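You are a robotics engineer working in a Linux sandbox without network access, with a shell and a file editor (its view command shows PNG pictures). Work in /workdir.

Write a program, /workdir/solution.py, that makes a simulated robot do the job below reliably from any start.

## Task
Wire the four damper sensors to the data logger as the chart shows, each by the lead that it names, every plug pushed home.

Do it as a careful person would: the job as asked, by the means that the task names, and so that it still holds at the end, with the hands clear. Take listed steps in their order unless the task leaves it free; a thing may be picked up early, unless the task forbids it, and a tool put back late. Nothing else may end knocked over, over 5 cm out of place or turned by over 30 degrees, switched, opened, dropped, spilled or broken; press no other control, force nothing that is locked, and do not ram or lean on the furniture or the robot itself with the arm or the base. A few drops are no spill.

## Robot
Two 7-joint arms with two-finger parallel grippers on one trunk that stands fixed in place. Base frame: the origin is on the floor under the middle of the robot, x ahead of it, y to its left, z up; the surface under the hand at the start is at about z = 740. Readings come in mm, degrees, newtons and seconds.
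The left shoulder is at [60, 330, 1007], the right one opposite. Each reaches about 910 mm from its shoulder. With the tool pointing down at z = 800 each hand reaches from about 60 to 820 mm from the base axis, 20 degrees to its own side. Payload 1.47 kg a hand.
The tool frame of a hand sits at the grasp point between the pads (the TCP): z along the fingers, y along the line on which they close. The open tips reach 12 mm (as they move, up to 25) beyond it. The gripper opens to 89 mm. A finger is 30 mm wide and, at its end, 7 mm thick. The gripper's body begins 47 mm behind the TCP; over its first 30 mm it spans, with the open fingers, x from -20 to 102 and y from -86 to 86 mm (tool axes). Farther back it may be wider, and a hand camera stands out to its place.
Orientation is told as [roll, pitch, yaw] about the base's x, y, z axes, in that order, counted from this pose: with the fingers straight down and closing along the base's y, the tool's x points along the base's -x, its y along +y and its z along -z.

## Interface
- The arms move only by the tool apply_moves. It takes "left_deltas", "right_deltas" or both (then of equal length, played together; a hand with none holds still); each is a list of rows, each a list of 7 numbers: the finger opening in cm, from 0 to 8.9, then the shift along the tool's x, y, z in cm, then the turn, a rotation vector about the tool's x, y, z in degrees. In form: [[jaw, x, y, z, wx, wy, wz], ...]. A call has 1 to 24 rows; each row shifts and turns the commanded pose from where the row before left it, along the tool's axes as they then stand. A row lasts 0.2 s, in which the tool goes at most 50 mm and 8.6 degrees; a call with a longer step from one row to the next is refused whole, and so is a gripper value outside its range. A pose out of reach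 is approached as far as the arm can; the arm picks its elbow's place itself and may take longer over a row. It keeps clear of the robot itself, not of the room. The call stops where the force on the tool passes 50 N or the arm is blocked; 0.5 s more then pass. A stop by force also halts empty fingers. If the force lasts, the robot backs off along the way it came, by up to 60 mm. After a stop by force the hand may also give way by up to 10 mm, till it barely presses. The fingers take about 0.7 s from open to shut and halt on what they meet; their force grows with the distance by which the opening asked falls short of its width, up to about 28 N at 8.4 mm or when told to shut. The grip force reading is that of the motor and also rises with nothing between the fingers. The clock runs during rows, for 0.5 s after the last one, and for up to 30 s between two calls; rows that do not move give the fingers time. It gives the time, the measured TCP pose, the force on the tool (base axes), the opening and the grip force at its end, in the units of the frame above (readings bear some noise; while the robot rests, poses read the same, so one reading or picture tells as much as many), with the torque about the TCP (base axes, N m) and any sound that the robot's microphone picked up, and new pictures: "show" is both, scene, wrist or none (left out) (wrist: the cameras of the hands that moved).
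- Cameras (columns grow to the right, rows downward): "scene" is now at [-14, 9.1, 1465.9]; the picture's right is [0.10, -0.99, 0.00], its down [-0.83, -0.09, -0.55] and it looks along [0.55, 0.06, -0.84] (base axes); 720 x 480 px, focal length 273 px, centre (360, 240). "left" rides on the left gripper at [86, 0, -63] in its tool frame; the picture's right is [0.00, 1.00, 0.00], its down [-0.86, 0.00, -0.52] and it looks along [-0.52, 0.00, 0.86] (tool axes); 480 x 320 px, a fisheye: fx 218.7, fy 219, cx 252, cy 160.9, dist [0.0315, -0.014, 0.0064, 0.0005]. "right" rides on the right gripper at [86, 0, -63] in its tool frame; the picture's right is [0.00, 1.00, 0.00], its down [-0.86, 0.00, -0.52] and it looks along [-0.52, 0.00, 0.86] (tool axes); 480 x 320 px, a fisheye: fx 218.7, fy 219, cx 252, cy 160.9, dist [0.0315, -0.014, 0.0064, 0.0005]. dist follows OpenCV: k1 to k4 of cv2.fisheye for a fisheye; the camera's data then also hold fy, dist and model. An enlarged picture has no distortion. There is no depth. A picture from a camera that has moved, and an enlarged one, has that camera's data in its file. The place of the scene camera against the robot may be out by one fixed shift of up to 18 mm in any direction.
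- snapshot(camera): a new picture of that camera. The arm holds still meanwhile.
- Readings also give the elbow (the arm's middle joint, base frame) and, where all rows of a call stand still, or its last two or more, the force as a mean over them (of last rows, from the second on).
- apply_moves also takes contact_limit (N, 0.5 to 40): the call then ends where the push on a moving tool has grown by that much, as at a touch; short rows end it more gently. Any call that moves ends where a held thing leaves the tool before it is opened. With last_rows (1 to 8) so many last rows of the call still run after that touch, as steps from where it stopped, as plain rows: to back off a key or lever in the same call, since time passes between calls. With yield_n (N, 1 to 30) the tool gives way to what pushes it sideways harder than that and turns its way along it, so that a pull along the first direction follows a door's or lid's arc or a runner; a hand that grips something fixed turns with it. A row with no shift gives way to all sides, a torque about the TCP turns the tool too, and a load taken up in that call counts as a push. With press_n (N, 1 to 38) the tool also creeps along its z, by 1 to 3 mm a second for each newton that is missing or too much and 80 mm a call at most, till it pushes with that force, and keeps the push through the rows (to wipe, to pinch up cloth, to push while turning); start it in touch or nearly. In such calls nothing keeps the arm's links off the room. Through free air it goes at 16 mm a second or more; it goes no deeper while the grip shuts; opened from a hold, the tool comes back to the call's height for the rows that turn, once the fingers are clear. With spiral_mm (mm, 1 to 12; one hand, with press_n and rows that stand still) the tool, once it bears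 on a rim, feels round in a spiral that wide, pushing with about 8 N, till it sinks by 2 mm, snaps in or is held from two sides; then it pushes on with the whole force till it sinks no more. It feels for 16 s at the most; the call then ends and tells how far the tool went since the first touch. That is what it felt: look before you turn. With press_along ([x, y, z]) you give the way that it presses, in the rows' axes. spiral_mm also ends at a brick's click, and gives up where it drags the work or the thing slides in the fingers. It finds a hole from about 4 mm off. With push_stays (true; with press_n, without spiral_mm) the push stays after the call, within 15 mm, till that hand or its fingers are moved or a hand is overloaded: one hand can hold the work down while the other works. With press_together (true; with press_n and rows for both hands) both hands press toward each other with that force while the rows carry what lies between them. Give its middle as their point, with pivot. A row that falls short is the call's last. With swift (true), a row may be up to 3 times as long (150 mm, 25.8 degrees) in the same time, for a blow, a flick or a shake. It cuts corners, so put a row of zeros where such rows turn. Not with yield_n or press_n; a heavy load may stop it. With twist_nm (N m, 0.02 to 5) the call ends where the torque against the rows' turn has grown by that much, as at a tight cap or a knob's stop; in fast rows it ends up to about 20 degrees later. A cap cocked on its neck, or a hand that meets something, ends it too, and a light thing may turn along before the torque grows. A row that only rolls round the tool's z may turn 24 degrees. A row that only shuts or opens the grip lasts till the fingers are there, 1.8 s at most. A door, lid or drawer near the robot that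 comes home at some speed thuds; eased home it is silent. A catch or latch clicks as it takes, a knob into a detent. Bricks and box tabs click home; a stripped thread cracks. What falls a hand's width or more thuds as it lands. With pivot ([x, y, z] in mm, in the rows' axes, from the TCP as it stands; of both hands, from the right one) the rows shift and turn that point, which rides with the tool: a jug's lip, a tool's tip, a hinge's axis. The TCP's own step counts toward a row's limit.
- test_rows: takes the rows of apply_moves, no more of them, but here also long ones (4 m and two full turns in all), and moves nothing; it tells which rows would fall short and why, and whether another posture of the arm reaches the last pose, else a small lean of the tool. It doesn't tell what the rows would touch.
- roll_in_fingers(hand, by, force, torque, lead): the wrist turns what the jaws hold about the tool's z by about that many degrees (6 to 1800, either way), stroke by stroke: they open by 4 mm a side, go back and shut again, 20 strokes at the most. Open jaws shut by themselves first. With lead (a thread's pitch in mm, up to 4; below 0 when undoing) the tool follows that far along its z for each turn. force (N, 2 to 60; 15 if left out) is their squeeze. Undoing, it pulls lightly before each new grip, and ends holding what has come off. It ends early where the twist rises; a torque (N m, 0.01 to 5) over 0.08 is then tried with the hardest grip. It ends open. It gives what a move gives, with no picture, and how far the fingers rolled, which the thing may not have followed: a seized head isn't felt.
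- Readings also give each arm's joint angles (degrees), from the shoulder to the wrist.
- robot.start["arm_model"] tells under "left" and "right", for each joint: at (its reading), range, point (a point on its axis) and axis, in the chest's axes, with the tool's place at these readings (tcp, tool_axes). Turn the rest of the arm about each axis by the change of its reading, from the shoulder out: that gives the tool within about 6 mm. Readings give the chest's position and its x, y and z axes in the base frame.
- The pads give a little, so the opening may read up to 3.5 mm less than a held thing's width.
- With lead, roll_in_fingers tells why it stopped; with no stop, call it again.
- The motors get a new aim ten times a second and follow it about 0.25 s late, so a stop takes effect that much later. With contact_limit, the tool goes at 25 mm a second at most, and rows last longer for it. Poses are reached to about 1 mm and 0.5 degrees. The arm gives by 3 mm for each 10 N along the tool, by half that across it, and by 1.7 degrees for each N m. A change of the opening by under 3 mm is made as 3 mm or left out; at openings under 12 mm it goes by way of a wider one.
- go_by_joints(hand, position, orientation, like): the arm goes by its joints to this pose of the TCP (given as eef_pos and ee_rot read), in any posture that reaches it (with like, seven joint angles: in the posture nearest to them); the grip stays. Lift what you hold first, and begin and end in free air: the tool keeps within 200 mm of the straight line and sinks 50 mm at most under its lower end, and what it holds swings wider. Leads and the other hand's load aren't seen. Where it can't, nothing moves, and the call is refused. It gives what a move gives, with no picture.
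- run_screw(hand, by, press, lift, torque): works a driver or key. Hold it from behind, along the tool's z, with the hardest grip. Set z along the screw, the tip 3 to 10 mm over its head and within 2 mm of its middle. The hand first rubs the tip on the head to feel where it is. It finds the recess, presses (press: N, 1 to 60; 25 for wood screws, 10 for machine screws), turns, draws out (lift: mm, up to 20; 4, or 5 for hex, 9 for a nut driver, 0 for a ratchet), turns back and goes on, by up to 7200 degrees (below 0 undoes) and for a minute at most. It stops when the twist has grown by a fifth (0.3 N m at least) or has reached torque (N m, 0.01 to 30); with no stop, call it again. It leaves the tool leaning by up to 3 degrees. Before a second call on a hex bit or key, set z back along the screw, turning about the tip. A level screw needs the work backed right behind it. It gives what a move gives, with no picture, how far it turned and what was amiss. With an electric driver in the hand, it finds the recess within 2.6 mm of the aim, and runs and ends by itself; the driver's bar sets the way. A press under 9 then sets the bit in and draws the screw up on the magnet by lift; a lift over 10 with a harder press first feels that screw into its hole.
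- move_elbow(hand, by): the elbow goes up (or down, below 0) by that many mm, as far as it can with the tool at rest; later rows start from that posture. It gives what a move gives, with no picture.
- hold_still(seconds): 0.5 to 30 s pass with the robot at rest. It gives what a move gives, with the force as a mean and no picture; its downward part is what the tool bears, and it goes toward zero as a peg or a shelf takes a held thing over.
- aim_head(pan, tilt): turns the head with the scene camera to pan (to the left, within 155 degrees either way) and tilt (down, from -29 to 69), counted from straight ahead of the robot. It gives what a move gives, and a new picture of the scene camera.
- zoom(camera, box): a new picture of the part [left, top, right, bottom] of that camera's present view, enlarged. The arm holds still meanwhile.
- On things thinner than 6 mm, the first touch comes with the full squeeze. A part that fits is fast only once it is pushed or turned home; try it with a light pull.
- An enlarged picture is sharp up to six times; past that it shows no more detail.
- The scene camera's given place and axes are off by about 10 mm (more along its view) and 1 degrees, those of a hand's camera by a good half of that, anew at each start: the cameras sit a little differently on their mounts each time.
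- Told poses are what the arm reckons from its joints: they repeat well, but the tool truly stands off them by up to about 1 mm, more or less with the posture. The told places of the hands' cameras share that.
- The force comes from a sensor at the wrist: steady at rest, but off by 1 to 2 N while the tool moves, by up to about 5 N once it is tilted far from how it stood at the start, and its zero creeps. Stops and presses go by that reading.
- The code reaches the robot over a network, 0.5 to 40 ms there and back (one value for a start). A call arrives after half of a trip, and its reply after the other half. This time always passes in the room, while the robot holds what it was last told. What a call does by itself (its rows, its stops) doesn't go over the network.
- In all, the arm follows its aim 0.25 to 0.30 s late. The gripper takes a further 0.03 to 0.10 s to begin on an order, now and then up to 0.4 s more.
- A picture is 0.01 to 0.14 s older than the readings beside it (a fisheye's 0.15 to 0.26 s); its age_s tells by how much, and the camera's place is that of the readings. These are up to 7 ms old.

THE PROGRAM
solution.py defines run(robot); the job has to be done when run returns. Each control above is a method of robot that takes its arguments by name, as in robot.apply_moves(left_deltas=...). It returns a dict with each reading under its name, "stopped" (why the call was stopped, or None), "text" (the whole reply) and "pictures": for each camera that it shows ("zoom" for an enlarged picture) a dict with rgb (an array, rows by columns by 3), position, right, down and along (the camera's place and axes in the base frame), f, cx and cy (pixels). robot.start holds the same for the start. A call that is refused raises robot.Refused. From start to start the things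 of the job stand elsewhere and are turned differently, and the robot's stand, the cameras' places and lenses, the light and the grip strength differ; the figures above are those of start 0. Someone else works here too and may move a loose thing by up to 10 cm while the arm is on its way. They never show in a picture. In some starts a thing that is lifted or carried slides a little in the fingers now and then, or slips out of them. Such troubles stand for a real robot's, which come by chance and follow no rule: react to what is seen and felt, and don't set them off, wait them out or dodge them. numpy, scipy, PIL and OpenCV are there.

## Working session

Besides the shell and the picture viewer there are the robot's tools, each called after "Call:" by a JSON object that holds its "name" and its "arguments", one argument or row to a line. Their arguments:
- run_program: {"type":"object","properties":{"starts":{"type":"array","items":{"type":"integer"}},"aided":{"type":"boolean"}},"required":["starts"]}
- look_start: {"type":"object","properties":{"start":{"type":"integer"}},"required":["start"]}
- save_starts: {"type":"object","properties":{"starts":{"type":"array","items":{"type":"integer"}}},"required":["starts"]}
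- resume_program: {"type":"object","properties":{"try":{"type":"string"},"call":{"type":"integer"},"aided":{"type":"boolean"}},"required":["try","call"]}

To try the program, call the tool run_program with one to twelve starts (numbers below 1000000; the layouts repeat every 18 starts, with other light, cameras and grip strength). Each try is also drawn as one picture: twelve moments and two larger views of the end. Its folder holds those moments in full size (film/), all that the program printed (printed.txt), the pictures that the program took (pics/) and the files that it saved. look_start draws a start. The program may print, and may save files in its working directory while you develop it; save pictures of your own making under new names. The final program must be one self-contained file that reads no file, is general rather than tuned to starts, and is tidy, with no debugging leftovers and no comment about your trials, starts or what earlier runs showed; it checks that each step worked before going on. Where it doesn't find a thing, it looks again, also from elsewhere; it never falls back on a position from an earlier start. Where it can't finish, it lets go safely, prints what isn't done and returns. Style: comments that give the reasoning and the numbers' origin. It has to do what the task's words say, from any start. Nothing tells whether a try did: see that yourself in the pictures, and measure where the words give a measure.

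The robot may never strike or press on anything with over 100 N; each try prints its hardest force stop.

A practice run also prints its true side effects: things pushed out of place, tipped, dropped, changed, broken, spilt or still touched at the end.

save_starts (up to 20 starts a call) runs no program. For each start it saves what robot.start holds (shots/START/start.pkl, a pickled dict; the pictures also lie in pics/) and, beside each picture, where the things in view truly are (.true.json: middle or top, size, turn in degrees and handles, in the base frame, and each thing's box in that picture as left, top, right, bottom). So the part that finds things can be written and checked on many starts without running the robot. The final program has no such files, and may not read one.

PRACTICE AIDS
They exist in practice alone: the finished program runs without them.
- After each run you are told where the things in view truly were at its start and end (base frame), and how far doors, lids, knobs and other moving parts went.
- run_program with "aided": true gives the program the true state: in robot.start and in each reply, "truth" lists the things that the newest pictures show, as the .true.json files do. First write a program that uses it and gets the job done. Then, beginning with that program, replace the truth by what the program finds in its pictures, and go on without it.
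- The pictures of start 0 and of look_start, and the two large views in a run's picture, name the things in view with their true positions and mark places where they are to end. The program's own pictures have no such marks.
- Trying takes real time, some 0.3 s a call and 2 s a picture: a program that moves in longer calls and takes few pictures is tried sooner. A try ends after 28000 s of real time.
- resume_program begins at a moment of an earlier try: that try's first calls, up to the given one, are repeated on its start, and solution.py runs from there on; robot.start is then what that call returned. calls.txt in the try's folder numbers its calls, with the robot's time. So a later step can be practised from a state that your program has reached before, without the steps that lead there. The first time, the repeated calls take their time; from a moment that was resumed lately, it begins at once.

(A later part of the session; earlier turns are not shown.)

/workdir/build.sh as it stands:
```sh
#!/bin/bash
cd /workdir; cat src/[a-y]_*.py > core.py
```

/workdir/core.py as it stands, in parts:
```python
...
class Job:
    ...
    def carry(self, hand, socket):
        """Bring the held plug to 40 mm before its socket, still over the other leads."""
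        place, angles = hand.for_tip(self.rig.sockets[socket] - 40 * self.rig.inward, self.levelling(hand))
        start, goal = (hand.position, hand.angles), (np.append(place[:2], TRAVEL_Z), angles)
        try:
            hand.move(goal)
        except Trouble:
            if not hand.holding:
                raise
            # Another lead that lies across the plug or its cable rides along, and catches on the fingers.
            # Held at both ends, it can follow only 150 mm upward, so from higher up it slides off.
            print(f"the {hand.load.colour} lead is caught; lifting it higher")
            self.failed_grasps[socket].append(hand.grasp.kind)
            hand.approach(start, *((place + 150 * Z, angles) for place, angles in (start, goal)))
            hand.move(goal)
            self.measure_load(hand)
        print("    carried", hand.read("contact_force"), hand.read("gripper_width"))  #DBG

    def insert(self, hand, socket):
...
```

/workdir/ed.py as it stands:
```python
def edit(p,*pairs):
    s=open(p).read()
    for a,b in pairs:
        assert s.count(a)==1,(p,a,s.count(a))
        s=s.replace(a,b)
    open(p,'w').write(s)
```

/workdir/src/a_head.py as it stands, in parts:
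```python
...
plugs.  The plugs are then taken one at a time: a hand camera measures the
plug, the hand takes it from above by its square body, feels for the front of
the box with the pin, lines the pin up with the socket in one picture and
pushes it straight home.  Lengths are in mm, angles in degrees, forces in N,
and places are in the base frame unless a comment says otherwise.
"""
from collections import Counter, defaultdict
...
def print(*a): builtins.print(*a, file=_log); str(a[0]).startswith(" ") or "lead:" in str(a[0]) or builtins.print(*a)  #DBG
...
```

```bash
cd /workdir; cat > /tmp/e6.py <<'EOF'
import sys; sys.path.insert(0,'/workdir')
from ed import edit
edit('src/f_job.py',
("""            # Held at both ends, it can follow only 150 mm upward, so from higher up it slides off.
""","""            # Its length lets it rise 190 mm over its sockets at most, so from 150 mm higher up it slides off.
"""))
edit('src/a_head.py',
("""plug, the hand takes it from above by its square body, feels for the front of
the box with the pin, lines the pin up with the socket in one picture and
pushes it straight home.  Lengths are in mm, angles in degrees, forces in N,
and places are in the base frame unless a comment says otherwise.
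""","""plug, the hand takes it from above by its square body, carries it slowly
enough to feel a snag, finds the front of the box with the pin, lines the pin
up with the socket in one picture and pushes it straight home.  Lengths are in
mm, angles in degrees, forces in N, and places are in the base frame unless a
comment says otherwise.
"""))
EOF
python3 /tmp/e6.py && ./build.sh && grep -v '#DBG' core.py > final.py && python3 /tmp/lint.py final.py && python3 names.py final.py && awk 'length > 120 {print NR": "length}' final.py; cp final.py solution.py && python3 -c "import solution; print('ok')"; md5sum solution.py; diff final_025.py final.py | grep '^>' | cut -c1-125
```

```text
triple blank []
trailing []
undefined set()
unknown attrs {'LOOKS', 'setter'}
unused ['run']
ok
863ca694968cb662bd5f59d1988624d5  solution.py
> plug, the hand takes it from above by its square body, carries it slowly
> enough to feel a snag, finds the front of the box with the pin, lines the pin
> up with the socket in one picture and pushes it straight home.  Lengths are in
> mm, angles in degrees, forces in N, and places are in the base frame unless a
> comment says otherwise.
> def wrapped(angle):
>     return (angle + 180) % 360 - 180
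> 
> 
>     off = np.abs(wrapped(hue - HUES[colour]))
> MOST_PULL = 10.0            # on a carried lead: twice the force sensor's worst error, far over a lead's weight
>         self.load = None                # the plug in the fingers, in the tool's axes
>         """The orientation, with the yaw wound as the wrist is: its last joint reads 110 to 210 less."""
>         near = self.outward * (self.read("joint angles")[-1] + 160)
>         return np.array([roll, pitch, near + wrapped(yaw - near)])
>             if abs(wrapped(turn[2])) < 20:      # at the end of the range, a small turn must not go the long way round
>                 turn[2] = wrapped(turn[2])
>     def approach(self, *poses):
>         """Through free air, as far as the arm reaches.  A still row lets it come to rest before a picture.
> 
>         A held plug may have another lead in tow, whose pull grows by 1 or 2 N a mm once it
>         is taut.  So with a plug the hand feels its way, and gives a taut lead 20 mm of slack.
>         """
>         start = self.position
>         pace, guard = (25, {"contact_limit": MOST_PULL}) if self.load else (45, {})
>         reply = self.play(self.rows(poses, pace) + [self.row()], **guard)
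>             if self.load:
>                 back = start - self.position
>                 self.shift(back * 20 / max(np.linalg.norm(back), 20))
>     def move(self, *poses, within=3.0):
>             self.approach(*poses)
>     def feel(self, *poses, limit=3.0):
>         return bool(self.play(self.rows(poses, 4), contact_limit=limit)["stopped"])
>         self.jaw, self.load = jaw, None
>             self.approach(*self.rise(place[2]))         # the way by the joints swings, so it has to begin high up
>         # Across its bevels the body is 17.7 wide; anything wider is not the plug alone.
>             hand.feel((hand.position - 25 * self.rig.inward, grasp.angles), limit=40)       # the most that it takes
>         hand.move((hand.position - 30 * down, grasp.angles), (lifted, grasp.angles))
>         _, covered = self.measure_load(hand)
>         # As the pads give, a pinched cable may widen the grip only a little, but it sets the plug 2 mm aside.
>         if covered > 0.2 or width > BODY_WIDTH + 1.2 and abs(hand.load.middle[1]) > 1.5:
>     def carry(self, hand, socket):
>         """Bring the held plug to 40 mm before its socket, still over the other leads."""
>         place, angles = hand.for_tip(self.rig.sockets[socket] - 40 * self.rig.inward, self.levelling(hand))
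>         start, goal = (hand.position, hand.angles), (np.append(place[:2], TRAVEL_Z), angles)
>         try:
>             hand.move(goal)
>         except Trouble:
>             if not hand.holding:
>                 raise
>             # Another lead that lies across the plug or its cable rides along, and catches on the fingers.
>             # Its length lets it rise 190 mm over its sockets at most, so from 150 mm higher up it slides off.
>             print(f"the {hand.load.colour} lead is caught; lifting it higher")
>             self.failed_grasps[socket].append(hand.grasp.kind)
>             hand.approach(start, *((place + 150 * Z, angles) for place, angles in (start, goal)))
>             hand.move(goal)
>             self.measure_load(hand)
> 
>         for attempt in range(4):
>             hand.move(hand.for_tip(under - 25 * inward, angles), hand.for_tip(under - 11 * inward, angles))
>             touched = hand.feel(hand.for_tip(under + 15 * inward, angles), limit=3 + 2 * attempt)
>             # The box's place is known to 3 mm.  A halt well before it is a lead's pull, and calls for a firmer touch.
>             if not touched or self.rig.depth(tip) < -5:
>             mouth = find_socket(view, [view.slide_to(hole, tip, inward)], inward, 9)
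>             hand.move(hand.for_tip(mouth + BORE_OFFSET - 4 * inward, self.levelling(hand)), within=0.8)
>         try:
>             hand.move((back, hand.angles), (np.append(back[:2], max(back[2], TRAVEL_Z)), hand.angles),
>                       (np.append(place[:2], TRAVEL_Z), angles), (place + 30 * Z, angles))
>         except Trouble:                     # the lead is caught, so it is put down where it is
>             place, angles = np.append(hand.position[:2], place[2]), hand.angles
>                 if hand.load and hand.read("gripper_width") > 1 and socket not in self.entered:
>             self.carry(hand, socket)
```

Call:
{"name": "run_program", "arguments": {
  "starts": [90,91,92,93,94,95,96,97,98,99,100,101]
}}

```text
start 90: the program ran to its end; ended at 451 s after 329 calls; force stops 0; side effects: none; picture: runs/034_start90/film.png
truly, at the start (base frame, mm): yellow lead middle [405.0, 35.0, 744.0]; yellow plug middle [399.0, 301.0, 747.0], turned -97.0 degrees; yellow plug middle [417.0, -233.0, 747.0], turned -73.0 degrees; blue lead middle [406.0, -58.0, 761.0]; blue plug middle [531.0, 151.0, 839.0], turned 43.0 degrees; blue plug middle [356.0, -314.0, 747.0], turned -118.0 degrees; green lead middle [443.0, 131.0, 744.0]; green plug middle [403.0, 398.0, 747.0], turned -95.0 degrees; green plug middle [482.0, -135.0, 747.0], turned -66.0 degrees; red lead middle [387.0, 104.0, 743.0]; red plug middle [443.0, 366.0, 747.0], turned -97.0 degrees; red plug middle [336.0, -158.0, 747.0], turned -100.0 degrees; wiring chart middle [783.0, -9.0, 923.0], turned -84.0 degrees
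truly, at the end (base frame, mm): yellow lead middle [409.0, 175.0, 768.0]; yellow plug middle [493.0, 380.0, 785.0], turned -90.0 degrees; yellow plug middle [493.0, 81.0, 785.0], turned -98.0 degrees; blue lead middle [399.0, 89.0, 761.0]; blue plug middle [493.0, 280.0, 785.0], turned -89.0 degrees; blue plug middle [493.0, -43.0, 785.0], turned -31.0 degrees; green lead middle [397.0, 18.0, 764.0]; green plug middle [493.0, 143.0, 785.0], turned -25.0 degrees; green plug middle [493.0, -180.0, 785.0], turned -91.0 degrees; red lead middle [401.0, -80.0, 765.0]; red plug middle [493.0, 19.0, 785.0], turned 109.0 degrees; red plug middle [493.0, -279.0, 785.0], turned 152.0 degrees
yellow lead: sockets 1 (sensor) and 4 (logger), counted from the left
blue lead: sockets 2 (sensor) and 6 (logger), counted from the left
green lead: sockets 7 (sensor) and 3 (logger), counted from the left
red lead: sockets 8 (sensor) and 5 (logger), counted from the left
all four leads are plugged in and pushed home

start 91: the program ran to its end; ended at 425 s after 320 calls; force stops 0; side effects: none; picture: runs/034_start91/film.png
truly, at the start (base frame, mm): yellow lead middle [454.0, -79.0, 743.0]; yellow plug middle [469.0, 191.0, 748.0], turned -96.0 degrees; yellow plug middle [446.0, -349.0, 747.0], turned -21.0 degrees; blue lead middle [483.0, 70.0, 744.0]; blue plug middle [414.0, 331.0, 747.0], turned -50.0 degrees; blue plug middle [537.0, -191.0, 747.0], turned -98.0 degrees; green lead middle [503.0, -117.0, 743.0]; green plug middle [527.0, 150.0, 747.0], turned -97.0 degrees; green plug middle [484.0, -384.0, 747.0], turned -87.0 degrees; red lead middle [397.0, -87.0, 743.0]; red plug middle [403.0, 182.0, 747.0], turned -87.0 degrees; red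 plug middle [391.0, -357.0, 747.0], turned -92.0 degrees
truly, at the end (base frame, mm): yellow lead middle [424.0, 119.0, 758.0]; yellow plug middle [543.0, 280.0, 785.0], turned -39.0 degrees; yellow plug middle [543.0, -19.0, 785.0], turned -168.0 degrees; blue lead middle [425.0, 21.0, 761.0]; blue plug middle [543.0, 180.0, 785.0], turned 30.0 degrees; blue plug middle [543.0, -143.0, 785.0], turned -105.0 degrees; green lead middle [429.0, -117.0, 758.0]; green plug middle [543.0, 43.0, 785.0], turned -31.0 degrees; green plug middle [543.0, -280.0, 785.0], turned -159.0 degrees; red lead middle [421.0, -228.0, 759.0]; red plug middle [543.0, -81.0, 785.0], turned 22.0 degrees; red plug middle [543.0, -380.0, 785.0], turned 161.0 degrees
yellow lead: sockets 1 (sensor) and 4 (logger), counted from the left
blue lead: sockets 2 (sensor) and 6 (logger), counted from the left
green lead: sockets 7 (sensor) and 3 (logger), counted from the left
red lead: sockets 8 (sensor) and 5 (logger), counted from the left
all four leads are plugged in and pushed home

start 92: the program ran to its end; ended at 476 s after 345 calls; force stops 0; side effects: none; picture: runs/034_start92/film.png
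truly, at the start (base frame, mm): yellow lead middle [436.0, 12.0, 744.0]; yellow plug middle [396.0, 272.0, 747.0], turned -55.0 degrees; yellow plug middle [491.0, -249.0, 747.0], turned -132.0 degrees; blue lead middle [359.0, 94.0, 743.0]; blue plug middle [340.0, 363.0, 747.0], turned -81.0 degrees; blue plug middle [378.0, -175.0, 747.0], turned -94.0 degrees; green lead middle [427.0, -48.0, 745.0]; green plug middle [458.0, 217.0, 747.0], turned 119.0 degrees; green plug middle [396.0, -314.0, 747.0], turned -73.0 degrees; red lead middle [439.0, 109.0, 746.0]; red plug middle [399.0, 373.0, 747.0], turned -56.0 degrees; red plug middle [427.0, -159.0, 750.0], turned -21.0 degrees; wiring chart middle [787.0, 8.0, 923.0], turned -104.0 degrees
truly, at the end (base frame, mm): yellow lead middle [388.0, 145.0, 760.0]; yellow plug middle [492.0, 330.0, 784.0], turned -88.0 degrees; yellow plug middle [493.0, 31.0, 785.0], turned -133.0 degrees; blue lead middle [375.0, 69.0, 760.0]; blue plug middle [493.0, 230.0, 785.0], turned 10.0 degrees; blue plug middle [493.0, -93.0, 785.0], turned 72.0 degrees; green lead middle [381.0, -65.0, 759.0]; green plug middle [492.0, 93.0, 785.0], turned 14.0 degrees; green plug middle [493.0, -230.0, 785.0], turned -42.0 degrees; red lead middle [405.0, -135.0, 766.0]; red plug middle [493.0, -31.0, 785.0], turned -171.0 degrees; red plug middle [493.0, -330.0, 785.0], turned 76.0 degrees
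yellow lead: sockets 1 (sensor) and 4 (logger), counted from the left
blue lead: sockets 2 (sensor) and 6 (logger), counted from the left
green lead: sockets 7 (sensor) and 3 (logger), counted from the left
red lead: sockets 8 (sensor) and 5 (logger), counted from the left
all four leads are plugged in and pushed home

start 93: the program ran to its end; ended at 459 s after 332 calls; force stops 0; side effects: none; picture: runs/034_start93/film.png
truly, at the start (base frame, mm): yellow lead middle [394.0, -145.0, 743.0]; yellow plug middle [398.0, 125.0, 747.0], turned -100.0 degrees; yellow plug middle [390.0, -415.0, 747.0], turned -84.0 degrees; blue lead middle [293.0, -96.0, 743.0]; blue plug middle [286.0, 174.0, 747.0], turned -85.0 degrees; blue plug middle [298.0, -365.0, 747.0], turned -95.0 degrees; green lead middle [471.0, 66.0, 743.0]; green plug middle [479.0, 336.0, 747.0], turned -101.0 degrees; green plug middle [465.0, -204.0, 747.0], turned -80.0 degrees; red lead middle [365.0, 57.0, 743.0]; red plug middle [375.0, 326.0, 747.0], turned -88.0 degrees; red plug middle [356.0, -213.0, 747.0], turned -93.0 degrees
truly, at the end (base frame, mm): yellow lead middle [396.0, 85.0, 767.0]; yellow plug middle [492.0, 280.0, 785.0], turned -88.0 degrees; yellow plug middle [493.0, -19.0, 785.0], turned 95.0 degrees; blue lead middle [375.0, 16.0, 762.0]; blue plug middle [493.0, 180.0, 785.0], turned -172.0 degrees; blue plug middle [493.0, -143.0, 785.0], turned 177.0 degrees; green lead middle [379.0, -114.0, 757.0]; green plug middle [493.0, 43.0, 785.0], turned -10.0 degrees; green plug middle [493.0, -280.0, 785.0], turned 47.0 degrees; red lead middle [384.0, -197.0, 762.0]; red plug middle [493.0, -81.0, 785.0], turned -9.0 degrees;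 red plug middle [493.0, -379.0, 785.0], turned -86.0 degrees
yellow lead: sockets 1 (sensor) and 4 (logger), counted from the left
blue lead: sockets 2 (sensor) and 6 (logger), counted from the left
green lead: sockets 7 (sensor) and 3 (logger), counted from the left
red lead: sockets 8 (sensor) and 5 (logger), counted from the left
all four leads are plugged in and pushed home

start 94: the program ran to its end; ended at 528 s after 366 calls; force stops 1, the hardest at 50 N; side effects: none; picture: runs/034_start94/film.png
truly, at the start (base frame, mm): yellow lead middle [533.0, -78.0, 744.0]; yellow plug middle [489.0, 186.0, 747.0], turned -54.0 degrees; yellow plug middle [583.0, -341.0, 747.0], turned -81.0 degrees; blue lead middle [543.0, -83.0, 743.0]; blue plug middle [582.0, 182.0, 748.0], turned -98.0 degrees; blue plug middle [527.0, -350.0, 747.0], turned -93.0 degrees; green lead middle [575.0, 94.0, 743.0]; green plug middle [583.0, 362.0, 747.0], turned -100.0 degrees; green plug middle [560.0, -175.0, 747.0], turned -103.0 degrees; red lead middle [525.0, 13.0, 743.0]; red plug middle [520.0, 277.0, 747.0], turned -80.0 degrees; red plug middle [511.0, -252.0, 747.0], turned -96.0 degrees
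truly, at the end (base frame, mm): yellow lead middle [517.0, 171.0, 782.0]; yellow plug middle [592.0, 379.0, 786.0], turned -88.0 degrees; yellow plug middle [593.0, 81.0, 785.0], turned 173.0 degrees; blue lead middle [490.0, 105.0, 768.0]; blue plug middle [593.0, 279.0, 785.0], turned -89.0 degrees; blue plug middle [593.0, -43.0, 785.0], turned -146.0 degrees; green lead middle [493.0, 7.0, 761.0]; green plug middle [593.0, 143.0, 785.0], turned -51.0 degrees; green plug middle [593.0, -180.0, 785.0], turned -91.0 degrees; red lead middle [484.0, -96.0, 768.0]; red plug middle [593.0, 19.0, 785.0], turned 130.0 degrees; red plug middle [593.0, -280.0, 785.0], turned -128.0 degrees
yellow lead: sockets 1 (sensor) and 4 (logger), counted from the left
blue lead: sockets 2 (sensor) and 6 (logger), counted from the left
green lead: sockets 7 (sensor) and 3 (logger), counted from the left
red lead: sockets 8 (sensor) and 5 (logger), counted from the left
all four leads are plugged in and pushed home

start 95: the program ran to its end; ended at 411 s after 307 calls; force stops 0; side effects: none; picture: runs/034_start95/film.png
truly, at the start (base frame, mm): yellow lead middle [447.0, 25.0, 743.0]; yellow plug middle [460.0, 294.0, 747.0], turned -99.0 degrees; yellow plug middle [400.0, -239.0, 747.0], turned -97.0 degrees; blue lead middle [333.0, -25.0, 743.0]; blue plug middle [329.0, 245.0, 747.0], turned -86.0 degrees; blue plug middle [336.0, -295.0, 747.0], turned -96.0 degrees; green lead middle [489.0, -63.0, 744.0]; green plug middle [477.0, 206.0, 747.0], turned -99.0 degrees; green plug middle [497.0, -332.0, 747.0], turned -145.0 degrees; red lead middle [506.0, -124.0, 743.0]; red plug middle [533.0, 133.0, 747.0], turned -88.0 degrees;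 red plug middle [442.0, -380.0, 747.0], turned -95.0 degrees
truly, at the end (base frame, mm): yellow lead middle [422.0, 124.0, 758.0]; yellow plug middle [543.0, 280.0, 785.0], turned 94.0 degrees; yellow plug middle [543.0, -19.0, 785.0], turned -177.0 degrees; blue lead middle [425.0, 20.0, 762.0]; blue plug middle [543.0, 180.0, 785.0], turned -82.0 degrees; blue plug middle [543.0, -143.0, 785.0], turned 174.0 degrees; green lead middle [427.0, -120.0, 759.0]; green plug middle [543.0, 43.0, 785.0], turned 3.0 degrees; green plug middle [543.0, -280.0, 785.0], turned 89.0 degrees; red lead middle [425.0, -220.0, 758.0]; red plug middle [543.0, -81.0, 785.0], turned 87.0 degrees; red plug middle [543.0, -380.0, 785.0], turned -137.0 degrees
yellow lead: sockets 1 (sensor) and 4 (logger), counted from the left
blue lead: sockets 2 (sensor) and 6 (logger), counted from the left
green lead: sockets 7 (sensor) and 3 (logger), counted from the left
red lead: sockets 8 (sensor) and 5 (logger), counted from the left
all four leads are plugged in and pushed home

start 96: the program ran to its end; ended at 495 s after 365 calls; force stops 0; side effects: none; picture: runs/034_start96/film.png
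truly, at the start (base frame, mm): yellow lead middle [496.0, 78.0, 744.0]; yellow plug middle [498.0, 346.0, 747.0], turned -119.0 degrees; yellow plug middle [500.0, -190.0, 747.0], turned -32.0 degrees; blue lead middle [339.0, -57.0, 743.0]; blue plug middle [369.0, 211.0, 747.0], turned -93.0 degrees; blue plug middle [307.0, -325.0, 747.0], turned -104.0 degrees; green lead middle [474.0, 5.0, 743.0]; green plug middle [485.0, 273.0, 747.0], turned -98.0 degrees; green plug middle [470.0, -262.0, 747.0], turned -79.0 degrees; red lead middle [384.0, 60.0, 743.0]; red plug middle [383.0, 330.0, 747.0], turned -89.0 degrees; red plug middle [382.0, -210.0, 747.0], turned -90.0 degrees; wiring chart middle [799.0, 59.0, 923.0], turned -83.0 degrees
truly, at the end (base frame, mm): yellow lead middle [377.0, 220.0, 759.0]; yellow plug middle [493.0, 380.0, 785.0], turned -52.0 degrees; yellow plug middle [493.0, 81.0, 785.0], turned -152.0 degrees; blue lead middle [381.0, 104.0, 765.0]; blue plug middle [493.0, 280.0, 785.0], turned -168.0 degrees; blue plug middle [493.0, -43.0, 785.0], turned 66.0 degrees; green lead middle [382.0, -10.0, 758.0]; green plug middle [493.0, 143.0, 785.0], turned 88.0 degrees; green plug middle [493.0, -180.0, 785.0], turned 165.0 degrees; red lead middle [372.0, -122.0, 758.0]; red plug middle [493.0, 19.0, 785.0], turned -9.0 degrees; red plug middle [493.0, -280.0, 785.0], turned -131.0 degrees
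yellow lead: sockets 1 (sensor) and 4 (logger), counted from the left
blue lead: sockets 2 (sensor) and 6 (logger), counted from the left
green lead: sockets 7 (sensor) and 3 (logger), counted from the left
red lead: sockets 8 (sensor) and 5 (logger), counted from the left
all four leads are plugged in and pushed home

start 97: the program ran to its end; ended at 461 s after 327 calls; force stops 0; side effects: none; picture: runs/034_start97/film.png
truly, at the start (base frame, mm): yellow lead middle [456.0, 120.0, 743.0]; yellow plug middle [430.0, 389.0, 747.0], turned -112.0 degrees; yellow plug middle [478.0, -148.0, 747.0], turned -81.0 degrees; blue lead middle [292.0, -59.0, 743.0]; blue plug middle [286.0, 211.0, 747.0], turned -85.0 degrees; blue plug middle [298.0, -328.0, 747.0], turned -95.0 degrees; green lead middle [414.0, -45.0, 743.0]; green plug middle [415.0, 225.0, 747.0], turned -102.0 degrees; green plug middle [399.0, -314.0, 747.0], turned -81.0 degrees; red lead middle [344.0, 63.0, 743.0]; red plug middle [315.0, 332.0, 747.0], turned -79.0 degrees; red plug middle [373.0, -205.0, 747.0], turned -85.0 degrees
truly, at the end (base frame, mm): yellow lead middle [372.0, 179.0, 758.0]; yellow plug middle [493.0, 330.0, 785.0], turned 2.0 degrees; yellow plug middle [493.0, 31.0, 785.0], turned 171.0 degrees; blue lead middle [375.0, 68.0, 763.0]; blue plug middle [492.0, 230.0, 785.0], turned -154.0 degrees; blue plug middle [493.0, -93.0, 785.0], turned -178.0 degrees; green lead middle [378.0, -67.0, 758.0]; green plug middle [493.0, 93.0, 785.0], turned 31.0 degrees; green plug middle [493.0, -230.0, 785.0], turned 113.0 degrees; red lead middle [371.0, -175.0, 759.0]; red plug middle [493.0, -31.0, 785.0], turned -26.0 degrees; red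 plug middle [493.0, -330.0, 785.0], turned -55.0 degrees
yellow lead: sockets 1 (sensor) and 4 (logger), counted from the left
blue lead: sockets 2 (sensor) and 6 (logger), counted from the left
green lead: sockets 7 (sensor) and 3 (logger), counted from the left
red lead: sockets 8 (sensor) and 5 (logger), counted from the left
trying again: the blue plug has shifted too far in the fingers
all four leads are plugged in and pushed home

start 98: the program ran to its end; ended at 469 s after 354 calls; force stops 0; side effects: none; picture: runs/034_start98/film.png
truly, at the start (base frame, mm): yellow lead middle [411.0, 92.0, 743.0]; yellow plug middle [426.0, 358.0, 747.0], turned -99.0 degrees; yellow plug middle [393.0, -175.0, 747.0], turned -91.0 degrees; blue lead middle [312.0, 95.0, 743.0]; blue plug middle [286.0, 364.0, 747.0], turned -81.0 degrees; blue plug middle [338.0, -173.0, 747.0], turned -91.0 degrees; green lead middle [476.0, -103.0, 743.0]; green plug middle [474.0, 167.0, 747.0], turned -99.0 degrees; green plug middle [479.0, -372.0, 747.0], turned -78.0 degrees; red lead middle [419.0, -78.0, 744.0]; red plug middle [364.0, 184.0, 747.0], turned -84.0 degrees; red plug middle [434.0, -344.0, 747.0], turned -81.0 degrees; wiring chart middle [764.0, -36.0, 923.0], turned -93.0 degrees
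truly, at the end (base frame, mm): yellow lead middle [372.0, 178.0, 759.0]; yellow plug middle [493.0, 330.0, 785.0], turned 9.0 degrees; yellow plug middle [493.0, 31.0, 786.0], turned 8.0 degrees; blue lead middle [375.0, 68.0, 762.0]; blue plug middle [493.0, 230.0, 785.0], turned -16.0 degrees; blue plug middle [493.0, -93.0, 785.0], turned 125.0 degrees; green lead middle [396.0, -108.0, 766.0]; green plug middle [492.0, 92.0, 785.0], turned 15.0 degrees; green plug middle [493.0, -230.0, 785.0], turned -160.0 degrees; red lead middle [377.0, -153.0, 764.0]; red plug middle [493.0, -31.0, 785.0], turned -47.0 degrees; red plug middle [493.0, -330.0, 786.0], turned -174.0 degrees
yellow lead: sockets 1 (sensor) and 4 (logger), counted from the left
blue lead: sockets 2 (sensor) and 6 (logger), counted from the left
green lead: sockets 7 (sensor) and 3 (logger), counted from the left
red lead: sockets 8 (sensor) and 5 (logger), counted from the left
the red lead is caught; lifting it higher
trying again: the right hand was stopped: stopped in row 1 (right hand): the force on the tool changed by as much as was asked; the commanded pose now lies on the row's line, as far along as the tool got
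all four leads are plugged in and pushed home

start 99: the program ran to its end; ended at 527 s after 369 calls; force stops 0; side effects: none; picture: runs/034_start99/film.png
truly, at the start (base frame, mm): yellow lead middle [522.0, 6.0, 744.0]; yellow plug middle [511.0, 273.0, 747.0], turned -116.0 degrees; yellow plug middle [541.0, -259.0, 748.0], turned -79.0 degrees; blue lead middle [327.0, -119.0, 743.0]; blue plug middle [326.0, 151.0, 747.0], turned -86.0 degrees; blue plug middle [329.0, -388.0, 747.0], turned -96.0 degrees; green lead middle [519.0, -111.0, 743.0]; green plug middle [483.0, 153.0, 747.0], turned -94.0 degrees; green plug middle [545.0, -375.0, 747.0], turned -76.0 degrees; red lead middle [469.0, -198.0, 743.0]; red plug middle [417.0, 67.0, 747.0], turned -75.0 degrees; red plug middle [521.0, -462.0, 747.0], turned -80.0 degrees
truly, at the end (base frame, mm): yellow lead middle [424.0, 74.0, 758.0]; yellow plug middle [543.0, 230.0, 785.0], turned 91.0 degrees; yellow plug middle [543.0, -69.0, 785.0], turned -154.0 degrees; blue lead middle [424.0, -32.0, 762.0]; blue plug middle [543.0, 130.0, 785.0], turned 127.0 degrees; blue plug middle [543.0, -193.0, 785.0], turned 138.0 degrees; green lead middle [426.0, -164.0, 757.0]; green plug middle [543.0, -7.0, 785.0], turned 77.0 degrees; green plug middle [543.0, -330.0, 785.0], turned -168.0 degrees; red lead middle [421.0, -280.0, 759.0]; red plug middle [543.0, -131.0, 785.0], turned 20.0 degrees; red plug middle [543.0, -430.0, 785.0], turned -169.0 degrees
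yellow lead: sockets 1 (sensor) and 4 (logger), counted from the left
blue lead: sockets 2 (sensor) and 6 (logger), counted from the left
green lead: sockets 7 (sensor) and 3 (logger), counted from the left
red lead: sockets 8 (sensor) and 5 (logger), counted from the left
all four leads are plugged in and pushed home

start 100: the program ran to its end; ended at 432 s after 322 calls; force stops 0; side effects: none; picture: runs/034_start100/film.png
truly, at the start (base frame, mm): yellow lead middle [350.0, 98.0, 743.0]; yellow plug middle [360.0, 368.0, 747.0], turned -135.0 degrees; yellow plug middle [347.0, -172.0, 748.0], turned -85.0 degrees; blue lead middle [369.0, 14.0, 743.0]; blue plug middle [422.0, 278.0, 747.0], turned -90.0 degrees; blue plug middle [317.0, -250.0, 747.0], turned -91.0 degrees; green lead middle [417.0, 205.0, 743.0]; green plug middle [402.0, 475.0, 747.0], turned -97.0 degrees; green plug middle [433.0, -64.0, 747.0], turned -75.0 degrees; red lead middle [271.0, 40.0, 743.0]; red plug middle [283.0, 309.0, 747.0], turned -88.0 degrees; red plug middle [260.0, -230.0, 747.0], turned -93.0 degrees; wiring chart middle [701.0, -20.0, 923.0], turned -91.0 degrees
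truly, at the end (base frame, mm): yellow lead middle [321.0, 280.0, 760.0]; yellow plug middle [443.0, 430.0, 785.0], turned 53.0 degrees; yellow plug middle [443.0, 131.0, 785.0], turned 143.0 degrees; blue lead middle [330.0, 152.0, 762.0]; blue plug middle [443.0, 330.0, 785.0], turned 69.0 degrees; blue plug middle [443.0, 7.0, 785.0], turned 124.0 degrees; green lead middle [341.0, 62.0, 765.0]; green plug middle [443.0, 193.0, 785.0], turned 91.0 degrees; green plug middle [443.0, -129.0, 785.0], turned -14.0 degrees; red lead middle [320.0, -79.0, 760.0]; red plug middle [443.0, 69.0, 785.0], turned 41.0 degrees; red plug middle [443.0, -230.0, 785.0], turned 92.0 degrees
yellow lead: sockets 1 (sensor) and 4 (logger), counted from the left
blue lead: sockets 2 (sensor) and 6 (logger), counted from the left
green lead: sockets 7 (sensor) and 3 (logger), counted from the left
red lead: sockets 8 (sensor) and 5 (logger), counted from the left
all four leads are plugged in and pushed home

start 101: the program ran to its end; ended at 452 s after 337 calls; force stops 0; side effects: none; picture: runs/034_start101/film.png
truly, at the start (base frame, mm): yellow lead middle [335.0, -38.0, 743.0]; yellow plug middle [325.0, 231.0, 747.0], turned -100.0 degrees; yellow plug middle [345.0, -308.0, 747.0], turned -77.0 degrees; blue lead middle [252.0, 70.0, 743.0]; blue plug middle [230.0, 339.0, 747.0], turned -82.0 degrees; blue plug middle [273.0, -199.0, 747.0], turned -92.0 degrees; green lead middle [424.0, 3.0, 743.0]; green plug middle [423.0, 266.0, 747.0], turned -89.0 degrees; green plug middle [386.0, -257.0, 747.0], turned -90.0 degrees; red lead middle [379.0, 113.0, 744.0]; red plug middle [325.0, 377.0, 747.0], turned -71.0 degrees; red plug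 middle [436.0, -147.0, 748.0], turned -85.0 degrees; wiring chart middle [734.0, 2.0, 923.0], turned -82.0 degrees
truly, at the end (base frame, mm): yellow lead middle [343.0, 188.0, 765.0]; yellow plug middle [443.0, 380.0, 785.0], turned -68.0 degrees; yellow plug middle [443.0, 81.0, 785.0], turned 169.0 degrees; blue lead middle [325.0, 118.0, 760.0]; blue plug middle [443.0, 280.0, 785.0], turned -96.0 degrees; blue plug middle [443.0, -43.0, 785.0], turned -178.0 degrees; green lead middle [328.0, -20.0, 758.0]; green plug middle [443.0, 143.0, 785.0], turned 88.0 degrees; green plug middle [443.0, -180.0, 785.0], turned 118.0 degrees; red lead middle [340.0, -93.0, 759.0]; red plug middle [443.0, 19.0, 785.0], turned 12.0 degrees; red plug middle [443.0, -280.0, 785.0], turned 112.0 degrees
yellow lead: sockets 1 (sensor) and 4 (logger), counted from the left
blue lead: sockets 2 (sensor) and 6 (logger), counted from the left
green lead: sockets 7 (sensor) and 3 (logger), counted from the left
red lead: sockets 8 (sensor) and 5 (logger), counted from the left
all four leads are plugged in and pushed home
```

```bash
cd /workdir && md5sum solution.py final.py && wc -l solution.py && ls runs | tail -15 && ls runs/034_start94 && cat runs/034_start94/printed.txt && grep -n -i -E "force|stop" runs/034_start94/calls.txt | head -40
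```

```text
863ca694968cb662bd5f59d1988624d5  solution.py
863ca694968cb662bd5f59d1988624d5  final.py
1511 solution.py
031_start20011
032_start20011
033_start20011
034_start100
034_start101
034_start90
034_start91
034_start92
034_start93
034_start94
034_start95
034_start96
034_start97
034_start98
034_start99
calls.txt
film
film.png
pics
printed.txt
solution.py
yellow lead: sockets 1 (sensor) and 4 (logger), counted from the left
blue lead: sockets 2 (sensor) and 6 (logger), counted from the left
green lead: sockets 7 (sensor) and 3 (logger), counted from the left
red lead: sockets 8 (sensor) and 5 (logger), counted from the left
all four leads are plugged in and pushed home
```

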